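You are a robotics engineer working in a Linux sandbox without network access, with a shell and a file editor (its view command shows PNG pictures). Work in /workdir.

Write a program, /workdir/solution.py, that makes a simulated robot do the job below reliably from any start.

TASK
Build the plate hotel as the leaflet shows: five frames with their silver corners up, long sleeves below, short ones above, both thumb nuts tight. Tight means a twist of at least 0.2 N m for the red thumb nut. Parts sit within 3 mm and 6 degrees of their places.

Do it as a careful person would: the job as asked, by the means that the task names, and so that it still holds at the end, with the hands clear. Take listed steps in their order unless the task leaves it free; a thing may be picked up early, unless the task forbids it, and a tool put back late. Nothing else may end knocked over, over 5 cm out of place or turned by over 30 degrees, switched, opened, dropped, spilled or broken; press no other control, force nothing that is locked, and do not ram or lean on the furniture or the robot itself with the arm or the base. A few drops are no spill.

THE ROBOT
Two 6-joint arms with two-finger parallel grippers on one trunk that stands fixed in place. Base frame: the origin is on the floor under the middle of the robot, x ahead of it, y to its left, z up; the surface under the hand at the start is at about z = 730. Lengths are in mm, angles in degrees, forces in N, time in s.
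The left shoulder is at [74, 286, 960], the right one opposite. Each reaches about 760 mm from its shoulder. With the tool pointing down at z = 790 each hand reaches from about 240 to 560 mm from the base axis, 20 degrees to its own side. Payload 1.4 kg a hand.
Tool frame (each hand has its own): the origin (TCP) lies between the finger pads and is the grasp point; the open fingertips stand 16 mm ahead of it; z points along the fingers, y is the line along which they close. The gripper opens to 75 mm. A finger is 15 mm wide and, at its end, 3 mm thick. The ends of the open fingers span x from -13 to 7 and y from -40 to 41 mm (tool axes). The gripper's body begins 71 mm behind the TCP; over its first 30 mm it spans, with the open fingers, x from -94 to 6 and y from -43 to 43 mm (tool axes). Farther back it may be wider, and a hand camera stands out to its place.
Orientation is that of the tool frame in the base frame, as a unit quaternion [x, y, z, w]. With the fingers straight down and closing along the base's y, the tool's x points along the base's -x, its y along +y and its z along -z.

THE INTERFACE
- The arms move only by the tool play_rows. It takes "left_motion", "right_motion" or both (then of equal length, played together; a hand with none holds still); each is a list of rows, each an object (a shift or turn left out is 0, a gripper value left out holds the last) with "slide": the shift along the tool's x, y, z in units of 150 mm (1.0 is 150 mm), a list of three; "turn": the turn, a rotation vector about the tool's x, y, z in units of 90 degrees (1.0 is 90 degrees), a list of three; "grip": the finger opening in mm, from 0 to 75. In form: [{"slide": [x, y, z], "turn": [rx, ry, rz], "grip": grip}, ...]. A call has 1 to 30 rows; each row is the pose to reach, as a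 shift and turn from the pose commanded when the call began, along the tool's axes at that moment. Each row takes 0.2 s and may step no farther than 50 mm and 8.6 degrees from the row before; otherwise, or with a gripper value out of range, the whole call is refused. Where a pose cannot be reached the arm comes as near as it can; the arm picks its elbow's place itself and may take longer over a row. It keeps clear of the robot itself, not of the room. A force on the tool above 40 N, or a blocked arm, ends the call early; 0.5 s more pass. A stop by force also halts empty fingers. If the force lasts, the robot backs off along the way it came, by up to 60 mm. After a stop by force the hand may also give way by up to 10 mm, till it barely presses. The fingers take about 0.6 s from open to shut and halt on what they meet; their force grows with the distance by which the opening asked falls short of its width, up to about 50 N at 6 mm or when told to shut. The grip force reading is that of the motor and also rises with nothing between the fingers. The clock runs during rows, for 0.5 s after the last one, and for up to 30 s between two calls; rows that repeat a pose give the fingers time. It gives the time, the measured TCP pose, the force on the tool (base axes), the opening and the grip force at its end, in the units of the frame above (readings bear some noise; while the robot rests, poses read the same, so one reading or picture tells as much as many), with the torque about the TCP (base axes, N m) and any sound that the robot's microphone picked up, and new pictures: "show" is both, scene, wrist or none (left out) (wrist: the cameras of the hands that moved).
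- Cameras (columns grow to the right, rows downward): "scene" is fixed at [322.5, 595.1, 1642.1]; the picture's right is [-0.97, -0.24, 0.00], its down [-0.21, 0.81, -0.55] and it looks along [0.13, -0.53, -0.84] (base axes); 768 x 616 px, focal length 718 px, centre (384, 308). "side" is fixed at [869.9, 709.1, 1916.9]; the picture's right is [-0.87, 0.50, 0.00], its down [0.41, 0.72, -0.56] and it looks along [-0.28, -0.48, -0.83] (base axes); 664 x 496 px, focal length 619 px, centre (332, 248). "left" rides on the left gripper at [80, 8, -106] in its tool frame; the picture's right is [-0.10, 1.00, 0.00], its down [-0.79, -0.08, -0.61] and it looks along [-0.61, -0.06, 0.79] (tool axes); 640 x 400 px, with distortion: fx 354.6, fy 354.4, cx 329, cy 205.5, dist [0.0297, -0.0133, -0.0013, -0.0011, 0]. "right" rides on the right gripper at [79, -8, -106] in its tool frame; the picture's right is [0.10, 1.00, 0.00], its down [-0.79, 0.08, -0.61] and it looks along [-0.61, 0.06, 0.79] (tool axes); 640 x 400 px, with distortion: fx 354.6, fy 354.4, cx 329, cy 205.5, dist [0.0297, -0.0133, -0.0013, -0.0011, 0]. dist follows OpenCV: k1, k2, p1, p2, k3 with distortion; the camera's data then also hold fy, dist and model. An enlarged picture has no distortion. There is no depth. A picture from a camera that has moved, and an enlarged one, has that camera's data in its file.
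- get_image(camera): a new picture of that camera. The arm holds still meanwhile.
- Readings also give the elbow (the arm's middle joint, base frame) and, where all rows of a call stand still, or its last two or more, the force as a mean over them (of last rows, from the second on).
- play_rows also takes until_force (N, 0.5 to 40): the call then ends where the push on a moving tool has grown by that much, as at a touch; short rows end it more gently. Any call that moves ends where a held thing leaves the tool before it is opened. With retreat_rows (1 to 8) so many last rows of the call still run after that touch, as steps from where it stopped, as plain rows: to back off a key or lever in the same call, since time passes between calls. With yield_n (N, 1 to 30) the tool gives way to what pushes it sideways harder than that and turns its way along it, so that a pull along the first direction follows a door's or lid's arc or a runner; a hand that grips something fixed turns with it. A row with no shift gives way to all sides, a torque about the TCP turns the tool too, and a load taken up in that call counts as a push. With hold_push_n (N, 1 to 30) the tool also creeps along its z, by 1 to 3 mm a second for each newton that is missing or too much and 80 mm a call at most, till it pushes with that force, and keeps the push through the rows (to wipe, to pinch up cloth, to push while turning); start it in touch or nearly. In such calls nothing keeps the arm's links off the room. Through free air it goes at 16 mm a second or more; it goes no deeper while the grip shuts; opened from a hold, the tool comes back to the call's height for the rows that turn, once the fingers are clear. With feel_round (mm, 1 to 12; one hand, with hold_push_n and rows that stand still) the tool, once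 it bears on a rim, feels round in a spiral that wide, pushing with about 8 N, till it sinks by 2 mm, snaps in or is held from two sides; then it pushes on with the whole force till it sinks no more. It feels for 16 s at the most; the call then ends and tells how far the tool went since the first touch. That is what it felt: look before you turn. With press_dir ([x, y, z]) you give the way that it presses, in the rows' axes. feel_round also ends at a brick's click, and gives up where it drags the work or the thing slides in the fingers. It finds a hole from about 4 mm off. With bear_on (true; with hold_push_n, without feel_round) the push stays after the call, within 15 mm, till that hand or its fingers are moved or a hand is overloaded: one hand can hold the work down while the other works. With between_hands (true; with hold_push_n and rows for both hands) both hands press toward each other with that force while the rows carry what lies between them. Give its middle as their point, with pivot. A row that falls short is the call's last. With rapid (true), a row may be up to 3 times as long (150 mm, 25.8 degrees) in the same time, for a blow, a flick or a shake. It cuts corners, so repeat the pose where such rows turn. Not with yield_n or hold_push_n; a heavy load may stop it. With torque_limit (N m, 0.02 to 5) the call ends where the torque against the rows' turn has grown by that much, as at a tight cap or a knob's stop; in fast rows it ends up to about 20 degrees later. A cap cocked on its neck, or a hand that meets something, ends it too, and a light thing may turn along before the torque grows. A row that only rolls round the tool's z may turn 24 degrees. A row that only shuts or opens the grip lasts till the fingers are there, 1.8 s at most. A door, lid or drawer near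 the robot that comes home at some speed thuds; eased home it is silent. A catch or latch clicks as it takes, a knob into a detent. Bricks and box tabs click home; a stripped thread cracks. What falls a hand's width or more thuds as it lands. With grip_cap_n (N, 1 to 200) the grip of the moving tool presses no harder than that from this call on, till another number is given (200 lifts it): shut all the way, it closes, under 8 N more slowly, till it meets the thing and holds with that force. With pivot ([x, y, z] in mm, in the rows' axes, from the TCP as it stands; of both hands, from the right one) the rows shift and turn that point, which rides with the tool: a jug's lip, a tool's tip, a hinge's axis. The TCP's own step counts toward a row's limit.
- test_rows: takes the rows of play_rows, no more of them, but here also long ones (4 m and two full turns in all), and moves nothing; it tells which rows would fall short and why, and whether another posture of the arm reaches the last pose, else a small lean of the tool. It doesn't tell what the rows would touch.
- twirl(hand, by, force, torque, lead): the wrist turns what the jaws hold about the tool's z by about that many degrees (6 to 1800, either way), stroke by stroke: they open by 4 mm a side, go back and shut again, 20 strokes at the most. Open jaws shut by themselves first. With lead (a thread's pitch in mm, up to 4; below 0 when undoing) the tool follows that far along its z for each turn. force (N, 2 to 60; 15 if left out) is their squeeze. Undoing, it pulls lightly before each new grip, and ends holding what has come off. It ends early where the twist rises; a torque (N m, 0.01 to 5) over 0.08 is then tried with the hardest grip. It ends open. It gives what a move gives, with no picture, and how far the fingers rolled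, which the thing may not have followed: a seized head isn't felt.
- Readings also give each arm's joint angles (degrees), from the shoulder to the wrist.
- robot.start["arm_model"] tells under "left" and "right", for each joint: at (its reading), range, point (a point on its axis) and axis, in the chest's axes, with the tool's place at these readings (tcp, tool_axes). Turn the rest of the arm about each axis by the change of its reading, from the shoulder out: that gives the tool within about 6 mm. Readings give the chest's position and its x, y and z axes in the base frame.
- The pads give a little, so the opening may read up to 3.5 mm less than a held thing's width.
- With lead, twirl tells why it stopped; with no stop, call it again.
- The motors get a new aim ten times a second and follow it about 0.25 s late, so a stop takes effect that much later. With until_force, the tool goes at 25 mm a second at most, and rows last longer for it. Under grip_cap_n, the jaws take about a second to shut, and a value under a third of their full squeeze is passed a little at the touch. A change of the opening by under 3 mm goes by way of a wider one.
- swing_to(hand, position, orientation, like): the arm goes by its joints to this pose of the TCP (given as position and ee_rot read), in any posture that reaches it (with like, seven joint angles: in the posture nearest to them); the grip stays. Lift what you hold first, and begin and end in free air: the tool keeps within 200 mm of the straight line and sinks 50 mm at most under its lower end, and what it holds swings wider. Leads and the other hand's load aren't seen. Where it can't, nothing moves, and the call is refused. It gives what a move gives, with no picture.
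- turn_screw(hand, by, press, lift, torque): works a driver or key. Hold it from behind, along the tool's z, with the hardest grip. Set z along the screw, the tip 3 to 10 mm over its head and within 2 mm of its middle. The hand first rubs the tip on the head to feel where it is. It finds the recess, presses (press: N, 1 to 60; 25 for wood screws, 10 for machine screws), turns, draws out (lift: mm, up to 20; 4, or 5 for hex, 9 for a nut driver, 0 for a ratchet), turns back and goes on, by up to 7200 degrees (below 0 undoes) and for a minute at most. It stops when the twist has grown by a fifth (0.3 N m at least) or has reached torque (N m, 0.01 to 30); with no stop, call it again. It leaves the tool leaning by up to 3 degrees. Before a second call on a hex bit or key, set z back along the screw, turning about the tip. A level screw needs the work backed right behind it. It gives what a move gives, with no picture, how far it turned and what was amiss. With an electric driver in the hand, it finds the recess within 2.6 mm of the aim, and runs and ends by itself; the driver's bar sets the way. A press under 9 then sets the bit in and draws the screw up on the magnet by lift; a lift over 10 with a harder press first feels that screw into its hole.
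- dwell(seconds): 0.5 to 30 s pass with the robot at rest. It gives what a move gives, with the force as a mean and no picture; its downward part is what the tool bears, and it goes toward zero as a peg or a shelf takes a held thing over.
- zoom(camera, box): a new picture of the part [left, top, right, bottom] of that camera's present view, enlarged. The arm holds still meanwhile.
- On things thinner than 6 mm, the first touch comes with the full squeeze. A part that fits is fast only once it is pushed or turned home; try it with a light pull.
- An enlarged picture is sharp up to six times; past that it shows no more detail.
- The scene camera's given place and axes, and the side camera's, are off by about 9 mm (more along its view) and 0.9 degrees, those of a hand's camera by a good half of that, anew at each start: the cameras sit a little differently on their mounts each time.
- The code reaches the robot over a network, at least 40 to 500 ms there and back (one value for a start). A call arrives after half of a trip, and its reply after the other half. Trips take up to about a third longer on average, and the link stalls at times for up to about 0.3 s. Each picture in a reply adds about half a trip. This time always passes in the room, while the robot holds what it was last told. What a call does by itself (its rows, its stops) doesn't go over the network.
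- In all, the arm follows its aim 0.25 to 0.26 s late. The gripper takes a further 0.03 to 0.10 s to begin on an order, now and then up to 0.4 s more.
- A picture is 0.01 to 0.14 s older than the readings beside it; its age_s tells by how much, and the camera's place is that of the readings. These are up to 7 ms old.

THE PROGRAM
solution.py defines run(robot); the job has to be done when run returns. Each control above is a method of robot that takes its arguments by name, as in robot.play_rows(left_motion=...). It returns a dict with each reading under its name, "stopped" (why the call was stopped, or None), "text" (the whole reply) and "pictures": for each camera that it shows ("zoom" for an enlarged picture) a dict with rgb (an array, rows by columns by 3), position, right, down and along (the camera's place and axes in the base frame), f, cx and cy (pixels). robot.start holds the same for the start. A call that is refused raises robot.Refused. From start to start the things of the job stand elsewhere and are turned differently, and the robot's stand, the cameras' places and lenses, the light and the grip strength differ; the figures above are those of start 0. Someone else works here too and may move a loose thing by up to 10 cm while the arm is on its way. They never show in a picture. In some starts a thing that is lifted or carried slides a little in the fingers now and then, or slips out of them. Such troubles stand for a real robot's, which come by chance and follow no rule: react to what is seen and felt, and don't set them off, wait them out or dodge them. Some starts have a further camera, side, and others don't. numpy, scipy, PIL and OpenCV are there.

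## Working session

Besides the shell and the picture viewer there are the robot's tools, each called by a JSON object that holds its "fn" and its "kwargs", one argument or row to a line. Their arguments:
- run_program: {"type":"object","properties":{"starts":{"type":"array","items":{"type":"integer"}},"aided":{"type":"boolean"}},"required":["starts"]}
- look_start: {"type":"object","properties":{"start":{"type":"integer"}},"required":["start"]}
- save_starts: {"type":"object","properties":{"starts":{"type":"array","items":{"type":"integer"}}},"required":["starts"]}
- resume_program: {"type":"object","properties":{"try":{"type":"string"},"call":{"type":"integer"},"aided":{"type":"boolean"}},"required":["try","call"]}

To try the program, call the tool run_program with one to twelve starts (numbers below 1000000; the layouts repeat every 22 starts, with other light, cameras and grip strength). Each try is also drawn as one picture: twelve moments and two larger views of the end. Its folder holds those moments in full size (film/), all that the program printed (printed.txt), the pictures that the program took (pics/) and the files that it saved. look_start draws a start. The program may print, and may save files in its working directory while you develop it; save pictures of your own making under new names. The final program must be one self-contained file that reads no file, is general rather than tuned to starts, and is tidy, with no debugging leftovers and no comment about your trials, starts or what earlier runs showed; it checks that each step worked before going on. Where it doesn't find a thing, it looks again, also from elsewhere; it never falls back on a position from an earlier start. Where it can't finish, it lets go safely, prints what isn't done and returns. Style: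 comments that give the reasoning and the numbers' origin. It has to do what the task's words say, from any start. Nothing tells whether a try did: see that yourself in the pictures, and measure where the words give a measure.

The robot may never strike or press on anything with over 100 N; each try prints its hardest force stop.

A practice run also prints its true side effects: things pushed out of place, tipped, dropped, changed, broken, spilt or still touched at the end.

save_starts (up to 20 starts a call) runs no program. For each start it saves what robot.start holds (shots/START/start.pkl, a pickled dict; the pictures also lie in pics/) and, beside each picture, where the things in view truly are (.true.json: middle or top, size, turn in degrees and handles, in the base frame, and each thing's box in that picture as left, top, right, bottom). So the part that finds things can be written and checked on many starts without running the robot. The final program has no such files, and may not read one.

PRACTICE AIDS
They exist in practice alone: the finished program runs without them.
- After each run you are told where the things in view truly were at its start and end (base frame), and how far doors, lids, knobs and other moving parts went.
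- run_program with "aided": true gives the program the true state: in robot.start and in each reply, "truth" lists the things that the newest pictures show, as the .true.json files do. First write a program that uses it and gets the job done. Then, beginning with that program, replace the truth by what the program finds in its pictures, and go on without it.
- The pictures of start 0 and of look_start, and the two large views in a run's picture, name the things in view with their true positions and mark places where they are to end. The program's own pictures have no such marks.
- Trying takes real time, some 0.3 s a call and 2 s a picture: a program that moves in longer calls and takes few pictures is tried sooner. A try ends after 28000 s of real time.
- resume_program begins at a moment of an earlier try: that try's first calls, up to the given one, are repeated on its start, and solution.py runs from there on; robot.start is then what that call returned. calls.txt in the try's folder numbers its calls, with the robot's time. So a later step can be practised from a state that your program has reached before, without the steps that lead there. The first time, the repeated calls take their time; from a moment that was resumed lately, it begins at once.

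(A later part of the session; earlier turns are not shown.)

{"fn": "run_program", "kwargs": {
  "starts": [0,1,3,4,6,8,12,13,15,16],
  "aided": true
}}

```text
start 0: the program ran to its end; ended at 1460 s after 836 calls; force stops 0; side effects: none; picture: runs/021_start0/film.png
truly, at the start (base frame, mm): hotel base middle [638.0, 54.0, 837.0], turned 76.0 degrees; plate frame middle [684.0, 301.0, 739.0], turned -90.0 degrees; long sleeve middle [474.0, 42.0, 739.0], turned 89.0 degrees; long sleeve middle [417.0, 16.0, 756.0], turned -110.0 degrees; plate frame middle [721.0, -195.0, 739.0], turned 27.0 degrees; long sleeve middle [387.0, -194.0, 750.0], turned 87.0 degrees; long sleeve middle [534.0, -347.0, 750.0], turned -47.0 degrees; plate frame middle [526.0, 324.0, 739.0], turned -70.0 degrees; short sleeve middle [297.0, 244.0, 742.0], turned -33.0 degrees; short sleeve middle [350.0, -211.0, 742.0], turned 166.0 degrees; plate frame middle [490.0, -168.0, 739.0], turned 85.0 degrees; short sleeve middle [325.0, 42.0, 742.0], turned -148.0 degrees; short sleeve middle [327.0, -4.0, 742.0], turned 162.0 degrees; plate frame middle [383.0, 280.0, 739.0], turned -90.0 degrees; red thumb nut middle [440.0, -314.0, 738.0], turned -56.0 degrees; red thumb nut middle [381.0, -139.0, 738.0], turned 159.0 degrees
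truly, at the end (base frame, mm): hotel base middle [528.0, 17.0, 837.0], turned 90.0 degrees; plate frame middle [529.0, 17.0, 893.0], turned -90.0 degrees; long sleeve middle [527.0, 102.0, 828.0], turned 55.0 degrees; long sleeve middle [527.0, 101.0, 776.0], turned -95.0 degrees; plate frame middle [528.0, 18.0, 929.0], turned -90.0 degrees; long sleeve middle [529.0, -67.0, 828.0], turned 95.0 degrees; long sleeve middle [528.0, -67.0, 776.0], turned -12.0 degrees; plate frame middle [528.0, 17.0, 805.0], turned -90.0 degrees; short sleeve middle [528.0, 102.0, 908.0], turned 1.0 degrees; short sleeve middle [529.0, -66.0, 872.0], turned 162.0 degrees; plate frame middle [529.0, 18.0, 857.0], turned 90.0 degrees; short sleeve middle [528.0, 101.0, 872.0], turned -127.0 degrees; short sleeve middle [529.0, -67.0, 908.0], turned 140.0 degrees; plate frame middle [528.0, 17.0, 753.0], turned -89.0 degrees; red thumb nut middle [529.0, -67.0, 940.0], turned -47.0 degrees; red thumb nut middle [528.0, 101.0, 940.0], turned 170.0 degrees
At 905 s: the fingers missed the thumb nut.
At 1018 s: the fingers missed the thumb nut.
The plate hotel is built and both thumb nuts are tight.
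stack 15 tight {'left', 'right'} t 1460.3

start 1: the program ran to its end; ended at 1473 s after 895 calls; force stops 0; side effects: none; picture: runs/021_start1/film.png
truly, at the start (base frame, mm): hotel base middle [555.0, 30.0, 837.0], turned -90.0 degrees; plate frame middle [643.0, 346.0, 739.0], turned -103.0 degrees; long sleeve middle [683.0, 48.0, 750.0], turned -3.0 degrees; long sleeve middle [317.0, -10.0, 750.0], turned -54.0 degrees; plate frame middle [756.0, -170.0, 739.0], turned -49.0 degrees; long sleeve middle [480.0, 101.0, 750.0], turned -1.0 degrees; long sleeve middle [474.0, -49.0, 739.0], turned 93.0 degrees; plate frame middle [510.0, 301.0, 739.0], turned -88.0 degrees; short sleeve middle [436.0, -129.0, 742.0], turned -41.0 degrees; short sleeve middle [380.0, 97.0, 748.0], turned -30.0 degrees; plate frame middle [536.0, -248.0, 739.0], turned -87.0 degrees; short sleeve middle [643.0, 100.0, 742.0], turned 139.0 degrees; short sleeve middle [326.0, -99.0, 742.0], turned -60.0 degrees; plate frame middle [383.0, 263.0, 739.0], turned -81.0 degrees; red thumb nut middle [348.0, -221.0, 738.0], turned 51.0 degrees; red thumb nut middle [437.0, -244.0, 738.0], turned 107.0 degrees
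truly, at the end (base frame, mm): hotel base middle [555.0, 30.0, 837.0], turned -90.0 degrees; plate frame middle [556.0, 30.0, 893.0], turned -90.0 degrees; long sleeve middle [554.0, -54.0, 828.0], turned -59.0 degrees; long sleeve middle [555.0, -54.0, 776.0], turned -92.0 degrees; plate frame middle [555.0, 30.0, 929.0], turned -90.0 degrees; long sleeve middle [556.0, 114.0, 828.0], turned 4.0 degrees; long sleeve middle [556.0, 114.0, 776.0], turned 171.0 degrees; plate frame middle [556.0, 30.0, 805.0], turned -90.0 degrees; short sleeve middle [555.0, -54.0, 908.0], turned -39.0 degrees; short sleeve middle [556.0, 114.0, 908.0], turned 25.0 degrees; plate frame middle [556.0, 30.0, 857.0], turned -90.0 degrees; short sleeve middle [556.0, 114.0, 872.0], turned -177.0 degrees; short sleeve middle [555.0, -54.0, 872.0], turned -86.0 degrees; plate frame middle [556.0, 30.0, 753.0], turned -90.0 degrees; red thumb nut middle [556.0, 114.0, 940.0], turned 68.0 degrees; red thumb nut middle [555.0, -54.0, 940.0], turned 107.0 degrees
At 730 s: the fingers do not get round the frame.
At 754 s: the fingers do not get round the frame.
At 779 s: the fingers do not get round the frame.
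At 803 s: the fingers do not get round the frame.
The plate hotel is built and both thumb nuts are tight.
stack 15 tight {'right', 'left'} t 1473.2

start 3: the program ran to its end; ended at 836 s after 548 calls; force stops 0; side effects: none; picture: runs/021_start3/film.png
truly, at the start (base frame, mm): hotel base middle [496.0, -67.0, 837.0], turned -87.0 degrees; plate frame middle [593.0, 267.0, 739.0], turned 77.0 degrees; long sleeve middle [371.0, -167.0, 756.0], turned 71.0 degrees; long sleeve middle [647.0, -97.0, 750.0], turned -158.0 degrees; plate frame middle [747.0, -194.0, 739.0], turned -1.0 degrees; long sleeve middle [417.0, 70.0, 750.0], turned 19.0 degrees; long sleeve middle [358.0, -22.0, 756.0], turned -100.0 degrees; plate frame middle [456.0, 199.0, 739.0], turned -89.0 degrees; short sleeve middle [341.0, -302.0, 742.0], turned 128.0 degrees; short sleeve middle [537.0, 103.0, 742.0], turned -43.0 degrees; plate frame middle [481.0, -382.0, 739.0], turned 174.0 degrees; short sleeve middle [281.0, -184.0, 742.0], turned -60.0 degrees; short sleeve middle [287.0, -286.0, 742.0], turned 108.0 degrees; plate frame middle [320.0, 197.0, 739.0], turned -104.0 degrees; red thumb nut middle [472.0, -225.0, 738.0], turned 82.0 degrees; red thumb nut middle [488.0, -274.0, 738.0], turned -92.0 degrees
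truly, at the end (base frame, mm): hotel base middle [496.0, -67.0, 837.0], turned -87.0 degrees; plate frame middle [496.0, -68.0, 857.0], turned 93.0 degrees; long sleeve middle [500.0, -151.0, 828.0], turned 66.0 degrees; long sleeve middle [499.0, -151.0, 776.0], turned 174.0 degrees; plate frame middle [474.0, -439.0, 739.0], turned -100.0 degrees; long sleeve middle [492.0, 17.0, 776.0], turned 18.0 degrees; long sleeve middle [491.0, 17.0, 828.0], turned -82.0 degrees; plate frame middle [496.0, -66.0, 753.0], turned -87.0 degrees; short sleeve middle [499.0, -151.0, 872.0], turned 102.0 degrees; short sleeve middle [492.0, 17.0, 872.0], turned -55.0 degrees; plate frame middle [496.0, -67.0, 805.0], turned -87.0 degrees; short sleeve middle [492.0, 17.0, 908.0], turned -27.0 degrees; short sleeve middle [500.0, -151.0, 908.0], turned -161.0 degrees; plate frame middle [496.0, -68.0, 893.0], turned -88.0 degrees; red thumb nut middle [472.0, -225.0, 738.0], turned 82.0 degrees; red thumb nut middle [488.0, -274.0, 738.0], turned -92.0 degrees
truly, parts that move: spray bottle trigger turns from 0 (shut) to 20 (open) degrees: -0 at the start, -0 to -0 on the way, -0 at the end
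At 490 s: stopped in row 6 (right hand): the held thing left the tool; the commanded pose is now the measured one.
At 656 s: the frame has slipped out.
At 715 s: the fingers do not get round the frame.
At 739 s: stopped in row 5 (right hand): the held thing left the tool; the commanded pose is now the measured one.
At 779 s: the fingers do not get round the frame.
At 803 s: the fingers do not get round the frame.
At 829 s: the fingers do not get round the frame.
Not done: frame (part 13 of 15) not fitted; thumb nut (part 14 of 15) not fitted; thumb nut (part 15 of 15) not fitted; left thumb nut not tight; right thumb nut not tight.
stack 12 tight set() t 835.5

start 4: the program ran to its end; ended at 1628 s after 1038 calls; force stops 2, the hardest at 40 N; side effects: none; picture: runs/021_start4/film.png
truly, at the start (base frame, mm): hotel base middle [602.0, -1.0, 837.0], turned -86.0 degrees; plate frame middle [676.0, 243.0, 739.0], turned -90.0 degrees; long sleeve middle [751.0, -75.0, 750.0], turned -103.0 degrees; long sleeve middle [430.0, -89.0, 756.0], turned 31.0 degrees; plate frame middle [757.0, -284.0, 739.0], turned -18.0 degrees; long sleeve middle [380.0, 93.0, 750.0], turned -137.0 degrees; long sleeve middle [449.0, -155.0, 750.0], turned 46.0 degrees; plate frame middle [561.0, 256.0, 739.0], turned -92.0 degrees; short sleeve middle [457.0, -275.0, 742.0], turned -122.0 degrees; short sleeve middle [385.0, -281.0, 742.0], turned -75.0 degrees; plate frame middle [565.0, -283.0, 739.0], turned -94.0 degrees; short sleeve middle [692.0, 3.0, 742.0], turned 121.0 degrees; short sleeve middle [645.0, -146.0, 742.0], turned -125.0 degrees; plate frame middle [427.0, 279.0, 739.0], turned -83.0 degrees; red thumb nut middle [509.0,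 -457.0, 738.0], turned -170.0 degrees; red thumb nut middle [406.0, -329.0, 738.0], turned -130.0 degrees
truly, at the end (base frame, mm): hotel base middle [608.0, -129.0, 837.0], turned -63.0 degrees; plate frame middle [676.0, 243.0, 739.0], turned -90.0 degrees; long sleeve middle [751.0, -75.0, 750.0], turned -103.0 degrees; long sleeve middle [430.0, -89.0, 756.0], turned 31.0 degrees; plate frame middle [757.0, -284.0, 739.0], turned -18.0 degrees; long sleeve middle [570.0, -55.0, 788.0], turned -135.0 degrees; long sleeve middle [647.0, -204.0, 788.0], turned 14.0 degrees; plate frame middle [561.0, 256.0, 739.0], turned -92.0 degrees; short sleeve middle [457.0, -275.0, 742.0], turned -122.0 degrees; short sleeve middle [385.0, -281.0, 742.0], turned -75.0 degrees; plate frame middle [608.0, -129.0, 765.0], turned -63.0 degrees; short sleeve middle [376.0, 37.0, 742.0], turned 100.0 degrees; short sleeve middle [371.0, -26.0, 742.0], turned -95.0 degrees; plate frame middle [608.0, -129.0, 753.0], turned -63.0 degrees; red thumb nut middle [509.0, -457.0, 738.0], turned -170.0 degrees; red thumb nut middle [406.0, -329.0, 738.0], turned -130.0 degrees
At 190 s: the fingers do not get round the frame.
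At 244 s: stopped in row 19 (right hand): the arm was blocked; the commanded pose is now the measured one.
At 247 s: stopped in row 6 (right hand): the held thing left the tool; the commanded pose is now the measured one.
At 413 s: the frame is not seen on its seat.
At 507 s: a frame cannot be fetched.
At 657 s: stopped in row 18 (right hand): the force on the tool passed its limit at 40 N (the readings are from after the stop); the commanded pose is now the measured one.
At 797 s: stopped in row 18 (right hand): the force on the tool passed its limit at 40 N (the readings are from after the stop); the commanded pose is now the measured one.
At 1001 s: a frame cannot be fetched.
At 1121 s: a frame cannot be fetched.
At 1239 s: a frame cannot be fetched.
At 1358 s: a frame cannot be fetched.
At 1479 s: a frame cannot be fetched.
At 1596 s: a frame cannot be fetched.
Not done: frame (part 4 of 15) not fitted; long sleeve (part 5 of 15) not fitted; long sleeve (part 6 of 15) not fitted; frame (part 7 of 15) not fitted; short sleeve (part 8 of 15) not fitted; short sleeve (part 9 of 15) not fitted; frame (part 10 of 15) not fitted; short sleeve (part 11 of 15) not fitted; short sleeve (part 12 of 15) not fitted; frame (part 13 of 15) not fitted; thumb nut (part 14 of 15) not fitted; thumb nut (part 15 of 15) not fitted; left thumb nut not tight; right thumb nut not tight.
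stack 3 tight set() t 1627.9

start 6: the program ran to its end; ended at 1443 s after 870 calls; force stops 1, the hardest at 40 N; side effects: none; picture: runs/021_start6/film.png
truly, at the start (base frame, mm): hotel base middle [498.0, 18.0, 837.0], turned -86.0 degrees; plate frame middle [585.0, 283.0, 739.0], turned -95.0 degrees; long sleeve middle [598.0, 17.0, 750.0], turned 104.0 degrees; long sleeve middle [333.0, -179.0, 750.0], turned -90.0 degrees; plate frame middle [588.0, -240.0, 739.0], turned 84.0 degrees; long sleeve middle [683.0, -85.0, 750.0], turned 113.0 degrees; long sleeve middle [627.0, -31.0, 750.0], turned 28.0 degrees; plate frame middle [459.0, 256.0, 739.0], turned -86.0 degrees; short sleeve middle [418.0, 60.0, 739.0], turned -90.0 degrees; short sleeve middle [276.0, 79.0, 742.0], turned -117.0 degrees; plate frame middle [442.0, -282.0, 739.0], turned -99.0 degrees; short sleeve middle [275.0, -135.0, 742.0], turned 73.0 degrees; short sleeve middle [348.0, 2.0, 748.0], turned -114.0 degrees; plate frame middle [340.0, 278.0, 739.0], turned -90.0 degrees; red thumb nut middle [364.0, -125.0, 738.0], turned -30.0 degrees; red thumb nut middle [312.0, -317.0, 738.0], turned -65.0 degrees
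truly, at the end (base frame, mm): hotel base middle [500.0, 18.0, 837.0], turned -85.0 degrees; plate frame middle [500.0, 18.0, 893.0], turned -85.0 degrees; long sleeve middle [507.0, -66.0, 828.0], turned 17.0 degrees; long sleeve middle [492.0, 102.0, 828.0], turned -56.0 degrees; plate frame middle [500.0, 18.0, 857.0], turned 95.0 degrees; long sleeve middle [507.0, -66.0, 776.0], turned 106.0 degrees; long sleeve middle [493.0, 101.0, 776.0], turned 90.0 degrees; plate frame middle [500.0, 18.0, 805.0], turned -85.0 degrees; short sleeve middle [507.0, -66.0, 872.0], turned 174.0 degrees; short sleeve middle [493.0, 102.0, 872.0], turned -81.0 degrees; plate frame middle [500.0, 18.0, 753.0], turned -85.0 degrees; short sleeve middle [493.0, 102.0, 908.0], turned 112.0 degrees; short sleeve middle [507.0, -66.0, 908.0], turned -117.0 degrees; plate frame middle [500.0, 18.0, 929.0], turned -85.0 degrees; red thumb nut middle [493.0, 101.0, 940.0], turned -22.0 degrees; red thumb nut middle [507.0, -66.0, 940.0], turned 5.0 degrees
At 234 s: stopped in row 18 (right hand): the force on the tool passed its limit at 40 N (the readings are from after the stop); the commanded pose is now the measured one.
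The plate hotel is built and both thumb nuts are tight.
stack 15 tight {'right', 'left'} t 1443.0

start 8: the program ran to its end; ended at 1591 s after 996 calls; force stops 0; side effects: none; picture: runs/021_start8/film.png
truly, at the start (base frame, mm): hotel base middle [590.0, 7.0, 837.0], turned 94.0 degrees; plate frame middle [651.0, 323.0, 739.0], turned -95.0 degrees; long sleeve middle [668.0, 141.0, 750.0], turned 139.0 degrees; long sleeve middle [454.0, -171.0, 750.0], turned -14.0 degrees; plate frame middle [768.0, -211.0, 739.0], turned 69.0 degrees; long sleeve middle [491.0, 25.0, 750.0], turned -36.0 degrees; long sleeve middle [386.0, 160.0, 750.0], turned -164.0 degrees; plate frame middle [511.0, 299.0, 739.0], turned -94.0 degrees; short sleeve middle [325.0, 162.0, 742.0], turned -60.0 degrees; short sleeve middle [354.0, -249.0, 742.0], turned 14.0 degrees; plate frame middle [553.0, -316.0, 739.0], turned 105.0 degrees; short sleeve middle [398.0, -101.0, 742.0], turned 106.0 degrees; short sleeve middle [450.0, -123.0, 742.0], turned -36.0 degrees; plate frame middle [381.0, 300.0, 739.0], turned -85.0 degrees; red thumb nut middle [523.0, 147.0, 738.0], turned -63.0 degrees; red thumb nut middle [405.0, -161.0, 738.0], turned -110.0 degrees
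truly, at the end (base frame, mm): hotel base middle [530.0, 13.0, 837.0], turned 92.0 degrees; plate frame middle [530.0, 13.0, 893.0], turned -88.0 degrees; long sleeve middle [528.0, 97.0, 776.0], turned 118.0 degrees; long sleeve middle [533.0, -71.0, 776.0], turned -6.0 degrees; plate frame middle [530.0, 14.0, 929.0], turned 92.0 degrees; long sleeve middle [532.0, -71.0, 828.0], turned -72.0 degrees; long sleeve middle [527.0, 97.0, 828.0], turned -169.0 degrees; plate frame middle [530.0, 13.0, 805.0], turned -88.0 degrees; short sleeve middle [528.0, 97.0, 872.0], turned -41.0 degrees; short sleeve middle [533.0, -70.0, 908.0], turned 47.0 degrees; plate frame middle [530.0, 14.0, 857.0], turned 91.0 degrees; short sleeve middle [533.0, -71.0, 872.0], turned 106.0 degrees; short sleeve middle [528.0, 98.0, 908.0], turned -12.0 degrees; plate frame middle [530.0, 13.0, 753.0], turned -88.0 degrees; red thumb nut middle [527.0, 97.0, 939.0], turned -48.0 degrees; red thumb nut middle [532.0, -71.0, 939.0], turned -154.0 degrees
truly, parts that move: spray bottle trigger turns from 0 (shut) to 20 (open) degrees: -0 at the start, -0 to -0 on the way, -0 at the end
At 656 s: the short sleeve is not where it was.
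At 1017 s: the fingers missed the thumb nut.
At 1192 s: the thumb nut does not get tight.
The plate hotel is built and both thumb nuts are tight.
stack 15 tight {'left', 'right'} t 1591.0

start 12: the program ran to its end; ended at 1730 s after 973 calls; force stops 0; side effects: none; picture: runs/021_start12/film.png
truly, at the start (base frame, mm): hotel base middle [583.0, 40.0, 837.0], turned -9.0 degrees; plate frame middle [627.0, 324.0, 739.0], turned -94.0 degrees; long sleeve middle [676.0, 136.0, 750.0], turned 30.0 degrees; long sleeve middle [509.0, -65.0, 750.0], turned -31.0 degrees; plate frame middle [701.0, -285.0, 739.0], turned 64.0 degrees; long sleeve middle [559.0, -127.0, 750.0], turned -130.0 degrees; long sleeve middle [422.0, -11.0, 756.0], turned -84.0 degrees; plate frame middle [507.0, 282.0, 739.0], turned -91.0 degrees; short sleeve middle [357.0, 169.0, 742.0], turned -96.0 degrees; short sleeve middle [348.0, -71.0, 739.0], turned 102.0 degrees; plate frame middle [428.0, -338.0, 739.0], turned -138.0 degrees; short sleeve middle [449.0, -122.0, 742.0], turned 6.0 degrees; short sleeve middle [512.0, -109.0, 742.0], turned -97.0 degrees; plate frame middle [379.0, 304.0, 739.0], turned 96.0 degrees; red thumb nut middle [378.0, -197.0, 738.0], turned 5.0 degrees; red thumb nut middle [358.0, -114.0, 738.0], turned -126.0 degrees
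truly, at the end (base frame, mm): hotel base middle [555.0, 54.0, 837.0], turned -97.0 degrees; plate frame middle [555.0, 54.0, 893.0], turned -97.0 degrees; long sleeve middle [564.0, 138.0, 776.0], turned 27.0 degrees; long sleeve middle [544.0, -29.0, 828.0], turned -37.0 degrees; plate frame middle [555.0, 54.0, 929.0], turned 83.0 degrees; long sleeve middle [544.0, -29.0, 776.0], turned -138.0 degrees; long sleeve middle [565.0, 138.0, 828.0], turned -62.0 degrees; plate frame middle [555.0, 54.0, 805.0], turned -97.0 degrees; short sleeve middle [565.0, 138.0, 872.0], turned -90.0 degrees; short sleeve middle [565.0, 137.0, 908.0], turned -28.0 degrees; plate frame middle [555.0, 55.0, 857.0], turned -97.0 degrees; short sleeve middle [545.0, -29.0, 872.0], turned 10.0 degrees; short sleeve middle [545.0, -29.0, 908.0], turned -92.0 degrees; plate frame middle [555.0, 54.0, 753.0], turned 83.0 degrees; red thumb nut middle [545.0, -29.0, 940.0], turned -6.0 degrees; red thumb nut middle [565.0, 138.0, 940.0], turned -113.0 degrees
At 328 s: the frame is not where it was.
At 1316 s: the thumb nut does not get tight.
The plate hotel is built and both thumb nuts are tight.
stack 15 tight {'right', 'left'} t 1729.5

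start 13: the program ran to its end; ended at 707 s after 458 calls; force stops 0; side effects: none; picture: runs/021_start13/film.png
truly, at the start (base frame, mm): hotel base middle [595.0, -96.0, 837.0], turned 89.0 degrees; plate frame middle [629.0, 158.0, 739.0], turned -95.0 degrees; long sleeve middle [722.0, -197.0, 750.0], turned -78.0 degrees; long sleeve middle [327.0, -176.0, 750.0], turned 12.0 degrees; plate frame middle [713.0, -353.0, 739.0], turned -153.0 degrees; long sleeve middle [326.0, 6.0, 750.0], turned -82.0 degrees; long sleeve middle [403.0, -232.0, 750.0], turned -59.0 degrees; plate frame middle [498.0, 159.0, 739.0], turned -94.0 degrees; short sleeve middle [490.0, 11.0, 742.0], turned 44.0 degrees; short sleeve middle [344.0, -399.0, 742.0], turned -114.0 degrees; plate frame middle [485.0, -343.0, 739.0], turned 88.0 degrees; short sleeve middle [376.0, -351.0, 742.0], turned 156.0 degrees; short sleeve middle [379.0, 75.0, 742.0], turned -67.0 degrees; plate frame middle [365.0, 212.0, 739.0], turned -91.0 degrees; red thumb nut middle [338.0, -42.0, 738.0], turned 23.0 degrees; red thumb nut middle [402.0, -292.0, 738.0], turned -168.0 degrees
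truly, at the end (base frame, mm): hotel base middle [527.0, -68.0, 837.0], turned 90.0 degrees; plate frame middle [527.0, -69.0, 893.0], turned -90.0 degrees; long sleeve middle [527.0, -153.0, 776.0], turned -70.0 degrees; long sleeve middle [527.0, 15.0, 828.0], turned 16.0 degrees; plate frame middle [713.0, -353.0, 739.0], turned -153.0 degrees; long sleeve middle [527.0, 16.0, 776.0], turned -63.0 degrees; long sleeve middle [527.0, -152.0, 828.0], turned -54.0 degrees; plate frame middle [527.0, -69.0, 857.0], turned -89.0 degrees; short sleeve middle [526.0, 16.0, 872.0], turned 42.0 degrees; short sleeve middle [528.0, -152.0, 872.0], turned -80.0 degrees; plate frame middle [527.0, -69.0, 753.0], turned 90.0 degrees; short sleeve middle [528.0, -152.0, 908.0], turned -178.0 degrees; short sleeve middle [526.0, 16.0, 908.0], turned -64.0 degrees; plate frame middle [527.0, -68.0, 805.0], turned -90.0 degrees; red thumb nut middle [338.0, -42.0, 738.0], turned 23.0 degrees; red thumb nut middle [402.0, -292.0, 738.0], turned -168.0 degrees
At 635 s: the frame is not where it was.
At 647 s: the frame is not where it was.
At 659 s: the frame is not where it was.
At 669 s: the frame is not where it was.
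At 680 s: the frame is not where it was.
At 691 s: the right arm is held up.
At 701 s: the frame is not where it was.
Not done: frame (part 13 of 15) not fitted; thumb nut (part 14 of 15) not fitted; thumb nut (part 15 of 15) not fitted; left thumb nut not tight; right thumb nut not tight.
stack 12 tight set() t 706.6

start 15: the program ran to its end; ended at 1160 s after 715 calls; force stops 0; side effects: none; picture: runs/021_start15/film.png
truly, at the start (base frame, mm): hotel base middle [581.0, 67.0, 837.0], turned 32.0 degrees; plate frame middle [627.0, 291.0, 739.0], turned -88.0 degrees; long sleeve middle [406.0, -247.0, 750.0], turned -3.0 degrees; long sleeve middle [434.0, 42.0, 756.0], turned -53.0 degrees; plate frame middle [764.0, -141.0, 739.0], turned -159.0 degrees; long sleeve middle [395.0, 117.0, 756.0], turned -37.0 degrees; long sleeve middle [354.0, -229.0, 750.0], turned -155.0 degrees; plate frame middle [507.0, 282.0, 739.0], turned -91.0 degrees; short sleeve middle [324.0, -142.0, 742.0], turned -130.0 degrees; short sleeve middle [387.0, -98.0, 742.0], turned 146.0 degrees; plate frame middle [550.0, -243.0, 739.0], turned -91.0 degrees; short sleeve middle [342.0, -53.0, 742.0], turned 35.0 degrees; short sleeve middle [328.0, -9.0, 742.0], turned 146.0 degrees; plate frame middle [382.0, 307.0, 739.0], turned -83.0 degrees; red thumb nut middle [463.0, -107.0, 738.0], turned -154.0 degrees; red thumb nut middle [459.0, -251.0, 738.0], turned 80.0 degrees
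truly, at the end (base frame, mm): hotel base middle [553.0, 11.0, 837.0], turned 85.0 degrees; plate frame middle [554.0, 11.0, 857.0], turned -95.0 degrees; long sleeve middle [546.0, -73.0, 776.0], turned -30.0 degrees; long sleeve middle [561.0, 95.0, 828.0], turned -26.0 degrees; plate frame middle [554.0, 11.0, 929.0], turned -95.0 degrees; long sleeve middle [561.0, 95.0, 776.0], turned -45.0 degrees; long sleeve middle [546.0, -72.0, 828.0], turned -139.0 degrees; plate frame middle [554.0, 11.0, 893.0], turned -95.0 degrees; short sleeve middle [546.0, -72.0, 908.0], turned -150.0 degrees; short sleeve middle [561.0, 95.0, 908.0], turned -171.0 degrees; plate frame middle [553.0, 12.0, 805.0], turned -95.0 degrees; short sleeve middle [546.0, -72.0, 872.0], turned 34.0 degrees; short sleeve middle [560.0, 95.0, 872.0], turned 172.0 degrees; plate frame middle [553.0, 11.0, 753.0], turned -95.0 degrees; red thumb nut middle [561.0, 95.0, 947.0], turned -145.0 degrees; red thumb nut middle [545.0, -73.0, 940.0], turned 83.0 degrees
At 248 s: the frame is not seen in the hand.
At 1123 s: the thumb nut does not go on its rod.
At 1125 s: there is no clear way for the left arm.
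At 1128 s: there is no clear way for the left arm.
At 1131 s: there is no clear way for the left arm.
At 1134 s: there is no clear way for the left arm.
At 1137 s: there is no clear way for the left arm.
At 1140 s: there is no clear way for the left arm.
At 1143 s: there is no clear way for the left arm.
At 1146 s: there is no clear way for the left arm.
At 1151 s: stopped in row 7 (left hand): the force on the tool changed by as much as was asked; the commanded pose now lies on the row's line, as far along as the tool got.
Not done: thumb nut (part 15 of 15) not fitted; left thumb nut not tight.
stack 14 tight {'right'} t 1160.3

start 16: the program ran to its end; ended at 1793 s after 890 calls; force stops 0; side effects: none; picture: runs/021_start16/film.png
truly, at the start (base frame, mm): hotel base middle [582.0, -12.0, 837.0], turned 26.0 degrees; plate frame middle [658.0, 277.0, 739.0], turned -89.0 degrees; long sleeve middle [419.0, -101.0, 750.0], turned 40.0 degrees; long sleeve middle [683.0, 119.0, 750.0], turned 85.0 degrees; plate frame middle [683.0, -233.0, 739.0], turned -44.0 degrees; long sleeve middle [357.0, -163.0, 750.0], turned -83.0 degrees; long sleeve middle [335.0, 167.0, 750.0], turned 109.0 degrees; plate frame middle [501.0, 210.0, 739.0], turned -90.0 degrees; short sleeve middle [600.0, 128.0, 742.0], turned 8.0 degrees; short sleeve middle [370.0, -236.0, 742.0], turned -65.0 degrees; plate frame middle [507.0, -259.0, 739.0], turned -84.0 degrees; short sleeve middle [331.0, -322.0, 742.0], turned 24.0 degrees; short sleeve middle [389.0, 35.0, 748.0], turned -123.0 degrees; plate frame middle [381.0, 313.0, 739.0], turned -90.0 degrees; red thumb nut middle [379.0, -298.0, 738.0], turned 124.0 degrees; red thumb nut middle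 [364.0, -372.0, 738.0], turned 139.0 degrees
truly, at the end (base frame, mm): hotel base middle [530.0, -22.0, 837.0], turned 92.0 degrees; plate frame middle [531.0, -22.0, 857.0], turned -88.0 degrees; long sleeve middle [533.0, -106.0, 828.0], turned 35.0 degrees; long sleeve middle [528.0, 61.0, 776.0], turned 81.0 degrees; plate frame middle [530.0, -22.0, 929.0], turned -88.0 degrees; long sleeve middle [532.0, -106.0, 776.0], turned -77.0 degrees; long sleeve middle [528.0, 62.0, 828.0], turned 131.0 degrees; plate frame middle [531.0, -22.0, 893.0], turned -88.0 degrees; short sleeve middle [528.0, 62.0, 872.0], turned -2.0 degrees; short sleeve middle [533.0, -106.0, 908.0], turned -53.0 degrees; plate frame middle [530.0, -22.0, 805.0], turned -89.0 degrees; short sleeve middle [532.0, -106.0, 872.0], turned 97.0 degrees; short sleeve middle [528.0, 62.0, 908.0], turned -111.0 degrees; plate frame middle [530.0, -22.0, 753.0], turned -88.0 degrees; red thumb nut middle [528.0, 62.0, 940.0], turned 141.0 degrees; red thumb nut middle [532.0, -106.0, 940.0], turned 151.0 degrees
At 536 s: the fingers do not get round the frame.
At 910 s: the frame is not where it was.
The plate hotel is built and both thumb nuts are tight.
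stack 15 tight {'right', 'left'} t 1793.0
```

```bash
cd /workdir; cp -r dev dev_bak8
grep -h "turned\|screw\|MISHAP\|found at 2" runs/021_start0/say.txt | cut -c1-200 | awk 'NR>0' | tail -75
```

```text
 912.2 screw right 95.36 -44.64 208.32 46.0
 934.7   turned 208.02 -44.64 26.6 19.2 [-0.49  0.63] [-0.1   0.6  -3.98] twist 0.08 0.03 
 947.2   turned 207.58 -44.64 26.4 17.6 [-0.71  0.32] [-0.53  0.71 -8.37] twist 0.04 0.03 
 959.6   turned 207.15 -44.64 26.6 16.4 [ 0.67 -0.78] [ 0.02  0.44 -7.69] twist 0.07 0.03 
 971.9   turned 206.71 -44.64 26.6 17.1 [-1.2   0.56] [-1.08  0.46 -3.74] twist 0.05 0.03 
 984.3   turned 206.27 -44.64 26.6 17.4 [-1.18  0.92] [-0.71  0.18 -3.  ] twist 0.05 0.03 
 996.8   turned 205.83 -44.64 26.6 16.8 [-1.24  0.63] [-0.44  0.37 -3.  ] twist 0.03 0.03 
1009.3   turned 205.4 -44.64 26.6 16.6 [ 0.07 -0.31] [-0.07  0.33 -6.27] twist 0.04 0.03 
1018.5 MISHAP the fingers missed the thumb nut
1026.1 screw right 95.36 -44.64 205.12 46.0
1048.6   turned 205.1 -44.64 26.4 16.6 [-0.31  0.68] [-0.04  0.59 -3.2 ] twist -0.0 0.05 
1061.0   turned 204.66 -44.64 26.2 17.6 [-0.08 -0.29] [ 0.34  0.72 -2.24] twist 0.07 0.05 
1070.3   turned 204.22 67.36 26.6 17.4 [-1.3  -0.21] [ 0.46  0.58 -3.04] twist -0.01 0.05 [(941.0, 62.0)]
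1072.2   turned 204.22 39.36 26.4 17.2 [-0.9  -0.84] [ 0.05 -0.01 -3.35] twist 0.03 0.05 [(941.0, 34.0)]
1074.2   turned 204.22 11.36 26.4 16.9 [-0.77 -0.58] [ 0.22  0.24 -3.35] twist 0.02 0.05 [(941.0, 6.0)]
1076.2   turned 204.22 -16.64 26.4 16.2 [-0.69 -0.73] [ 0.21  0.2  -3.62] twist 0.05 0.05 [(941.0, -22.0)]
1078.1   turned 204.22 -44.64 26.6 17.4 [-0.7  -0.62] [ 0.01  0.35 -4.52] twist -0.01 0.05 [(941.0, -50.0)]
1087.9   turned 203.78 67.36 26.2 16.3 [-1.01  0.38] [ 0.53  0.44 -0.11] twist 0.06 0.05 [(941.0, -73.0)]
1089.8   turned 203.78 39.36 26.2 15.5 [-0.83  0.14] [ 0.25  0.35 -0.06] twist 0.01 0.05 [(941.0, -101.0)]
1091.7   turned 203.78 11.36 26.2 15.8 [-0.41 -0.06] [ 0.43  0.15 -0.18] twist 0.08 0.05 [(940.0, -129.0)]
1093.6   turned 203.78 -16.64 26.2 15.8 [-0.23 -0.24] [ 0.53  0.2  -0.81] twist 0.04 0.05 [(940.0, -157.0)]
1095.5   turned 203.78 -44.64 26.2 16.4 [-0.03 -0.29] [ 0.56  0.54 -1.66] twist 0.02 0.05 [(940.0, 175.0)]
1105.1   turned 203.35 67.36 26.1 18.5 [-0.93 -1.22] [-0.38  0.31 -0.17] twist -0.01 0.05 [(940.0, 151.0)]
1107.0   turned 203.35 39.36 26.1 18.1 [-1.44 -1.1 ] [-0.8   0.51 -0.12] twist 0.02 0.05 [(940.0, 123.0)]
1108.9   turned 203.35 11.36 26.1 18.4 [-0.9  -0.91] [-0.37  0.16 -0.27] twist -0.0 0.05 [(940.0, 95.0)]
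1110.8   turned 203.35 -16.64 26.1 18.8 [-1.25 -0.71] [-0.8   0.06 -0.55] twist 0.05 0.05 [(940.0, 67.0)]
1112.8   turned 203.35 -44.64 26.2 18.4 [-0.71 -0.06] [-0.8   0.51 -1.58] twist 0.03 0.05 [(940.0, 39.0)]
1122.3   turned 202.91 67.36 26.4 18.5 [-0.59 -0.24] [ 1.68  0.32 -3.04] twist 0.04 0.05 [(940.0, 14.0)]
1124.2   turned 202.91 39.36 26.4 18.0 [ 0.03 -0.82] [ 1.46  0.23 -3.02] twist 0.11 0.05 [(940.0, -14.0)]
1126.1   turned 202.91 11.36 26.4 18.3 [ 0.26 -1.49] [ 1.27  0.19 -3.18] twist 0.31 0.05 [(940.0, -37.0)]
1132.0   turned 202.65 30.36 25.9 35.8 [-0.21  0.23] [-0.59  0.23 -0.48] twist 0.4 0.05 [(940.0, -45.0)]
1137.2   turned 202.61 30.36 26.1 39.6 [-1.19 -0.82] [-2.27 -0.05 -1.33] twist 0.34 0.05 [(940.0, -46.0)]
1145.6   found at 203.16 202.0
1193.6 screw left 41.04 -88.96 209.17 38.0
1214.1   turned 208.88 -88.96 26.6 17.5 [-0.36 -0.71] [-0.31 -1.17 -4.16] twist 0.05 0.07 
1226.0   turned 208.47 -88.96 26.2 18.9 [ 0.01 -0.18] [-1.07 -1.24 -4.19] twist -0.03 0.07 
1238.1   turned 208.06 -88.96 26.4 17.8 [-1.19 -1.77] [ 0.18 -1.64 -5.01] twist 0.01 0.07 
1250.0   turned 207.66 -88.96 26.7 17.7 [-0.56 -0.37] [-0.62 -1.49 -4.71] twist 0.01 0.07 
1262.1   turned 207.25 -88.96 26.8 17.8 [-0.14 -0.81] [-0.45 -1.2  -4.76] twist 0.01 0.07 
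1274.5   turned 206.85 -88.96 26.6 17.9 [-0.33 -0.88] [-0.25 -1.21 -4.45] twist 0.03 0.07 
1286.5   turned 206.44 -88.96 26.4 16.8 [0.08 0.48] [-1.06 -1.36 -4.3 ] twist 0.0 0.07 
1298.4   turned 206.03 -88.96 26.6 16.5 [-0.14 -0.9 ] [-0.23 -1.3  -4.79] twist 0.01 0.07 
1310.3   turned 205.63 -88.96 26.4 16.7 [0.62 0.  ] [-1.36 -1.11 -4.9 ] twist 0.01 0.07 
1322.6   turned 205.22 -88.96 26.4 18.7 [-0.44 -1.15] [-0.29 -1.29 -5.  ] twist 0.0 0.07 
1334.7   turned 204.81 -88.96 26.7 17.7 [0.86 1.81] [-2.02 -1.21 -4.91] twist 0.0 0.07 
1343.9   turned 204.41 15.04 26.7 17.6 [-1.14  0.96] [-2.15  2.18 -3.24] twist -0.01 0.07 [(940.0, -47.0), (942.0, 128.0)]
1345.9   turned 204.41 -10.96 26.7 17.2 [-1.02  0.85] [-2.75  0.93 -3.54] twist 0.04 0.07 [(940.0, -47.0), (942.0, 102.0)]
1347.8   turned 204.41 -36.96 26.7 17.6 [-0.28  0.38] [-2.01 -0.3  -3.22] twist 0.0 0.07 [(940.0, -47.0), (942.0, 76.0)]
1349.8   turned 204.41 -62.96 26.8 18.2 [-0.4   0.59] [-1.92 -1.17 -3.86] twist 0.0 0.07 [(940.0, -47.0), (942.0, 50.0)]
1351.7   turned 204.41 -88.96 26.8 18.1 [0.1  0.48] [-1.09 -1.38 -4.8 ] twist -0.01 0.07 [(940.0, -47.0), (942.0, 25.0)]
1361.1   turned 204.0 15.04 26.7 17.5 [-0.97  1.18] [-2.36  2.12 -3.39] twist 0.03 0.07 [(940.0, -47.0), (941.0, 1.0)]
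1363.1   turned 204.0 -10.96 26.7 16.7 [-0.77  1.49] [-2.91  1.21 -3.74] twist 0.03 0.07 [(940.0, -47.0), (941.0, -25.0)]
1365.1   turned 204.0 -36.96 26.7 17.8 [-0.01  1.02] [-2.26 -0.1  -3.55] twist 0.03 0.07 [(940.0, -47.0), (941.0, -51.0)]
1367.0   turned 204.0 -62.96 26.6 17.9 [0.3  0.94] [-1.78 -0.85 -4.31] twist 0.0 0.07 [(940.0, -47.0), (941.0, -76.0)]
1369.2   turned 204.0 -88.96 26.6 17.0 [0.17 0.98] [-1.27 -1.67 -4.98] twist -0.02 0.07 [(940.0, -47.0), (941.0, -101.0)]
1379.1   turned 203.6 15.04 26.4 16.9 [-0.82  1.09] [-1.68  2.15 -4.16] twist 0.04 0.07 [(940.0, -47.0), (941.0, -127.0)]
1381.0   turned 203.6 -10.96 26.4 16.4 [-0.81  0.79] [-2.37  0.9  -4.47] twist 0.0 0.07 [(940.0, -47.0), (941.0, -152.0)]
1382.9   turned 203.6 -36.96 26.4 16.8 [0.14 0.23] [-1.44 -0.11 -4.21] twist -0.01 0.07 [(940.0, -47.0), (941.0, -179.0)]
1384.8   turned 203.6 -62.96 26.4 16.8 [-0.09  0.49] [-1.58 -0.82 -4.83] twist -0.02 0.07 [(940.0, -47.0), (941.0, 156.0)]
1386.8   turned 203.6 -88.96 26.4 17.4 [-0.05  0.18] [-0.75 -1.39 -5.66] twist 0.03 0.07 [(940.0, -47.0), (941.0, 130.0)]
1396.1   turned 203.19 15.04 26.4 16.1 [-0.15  0.4 ] [-0.9   1.94 -3.59] twist 0.0 0.07 [(940.0, -47.0), (941.0, 104.0)]
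1398.0   turned 203.19 -10.96 26.4 17.0 [-0.31 -0.2 ] [-1.7   0.73 -4.12] twist 0.02 0.07 [(940.0, -47.0), (940.0, 78.0)]
1399.9   turned 203.19 -36.96 26.4 16.8 [ 0.15 -0.92] [-1.05 -0.39 -3.91] twist 0.02 0.07 [(940.0, -47.0), (940.0, 52.0)]
1401.8   turned 203.19 -62.96 26.4 16.7 [-0.15 -0.81] [-1.01 -1.03 -4.46] twist 0.02 0.07 [(940.0, -47.0), (940.0, 26.0)]
1403.8   turned 203.19 -88.96 26.6 17.0 [ 0.06 -1.03] [-0.23 -1.16 -5.28] twist -0.01 0.07 [(940.0, -47.0), (940.0, 0.0)]
1413.1   turned 202.78 15.04 26.4 16.3 [-1.01  0.9 ] [-2.41  2.04 -3.63] twist 0.0 0.07 [(940.0, -47.0), (940.0, -24.0)]
1415.2   turned 202.78 -10.96 26.4 15.9 [-1.28  1.12] [-3.37  0.93 -3.88] twist 0.01 0.07 [(940.0, -47.0), (940.0, -50.0)]
1417.1   turned 202.78 -36.96 26.2 19.9 [-0.04  1.  ] [-2.37  0.01 -3.49] twist -0.03 0.07 [(940.0, -47.0), (940.0, -75.0)]
1419.0   turned 202.78 -62.96 26.2 19.5 [0.33 1.29] [-2.23 -0.57 -4.  ] twist 0.01 0.07 [(940.0, -47.0), (940.0, -101.0)]
1420.9   turned 202.78 -88.96 26.2 19.1 [0.56 1.28] [-1.74 -1.26 -5.02] twist 0.01 0.07 [(940.0, -47.0), (940.0, -126.0)]
1430.4   turned 202.38 15.04 26.6 18.8 [-0.71  1.  ] [-1.57  2.07 -4.53] twist 0.07 0.07 [(940.0, -47.0), (940.0, -151.0)]
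1432.4   turned 202.38 -10.96 26.6 17.8 [-0.81  0.66] [-2.35  0.82 -4.64] twist 0.19 0.07 [(940.0, -47.0), (940.0, -176.0)]
1437.6   turned 202.21 -18.96 25.9 34.3 [-0.69 -0.58] [-0.88  0.48 -1.3 ] twist 0.31 0.07 [(940.0, -47.0), (940.0, 176.0)]
1443.0   turned 202.18 -18.96 26.1 39.4 [-1.27  0.08] [-0.39  0.51 -3.47] twist 0.29 0.07 [(940.0, -47.0), (940.0, 171.0)]
1450.6   found at 202.55 202.0
```

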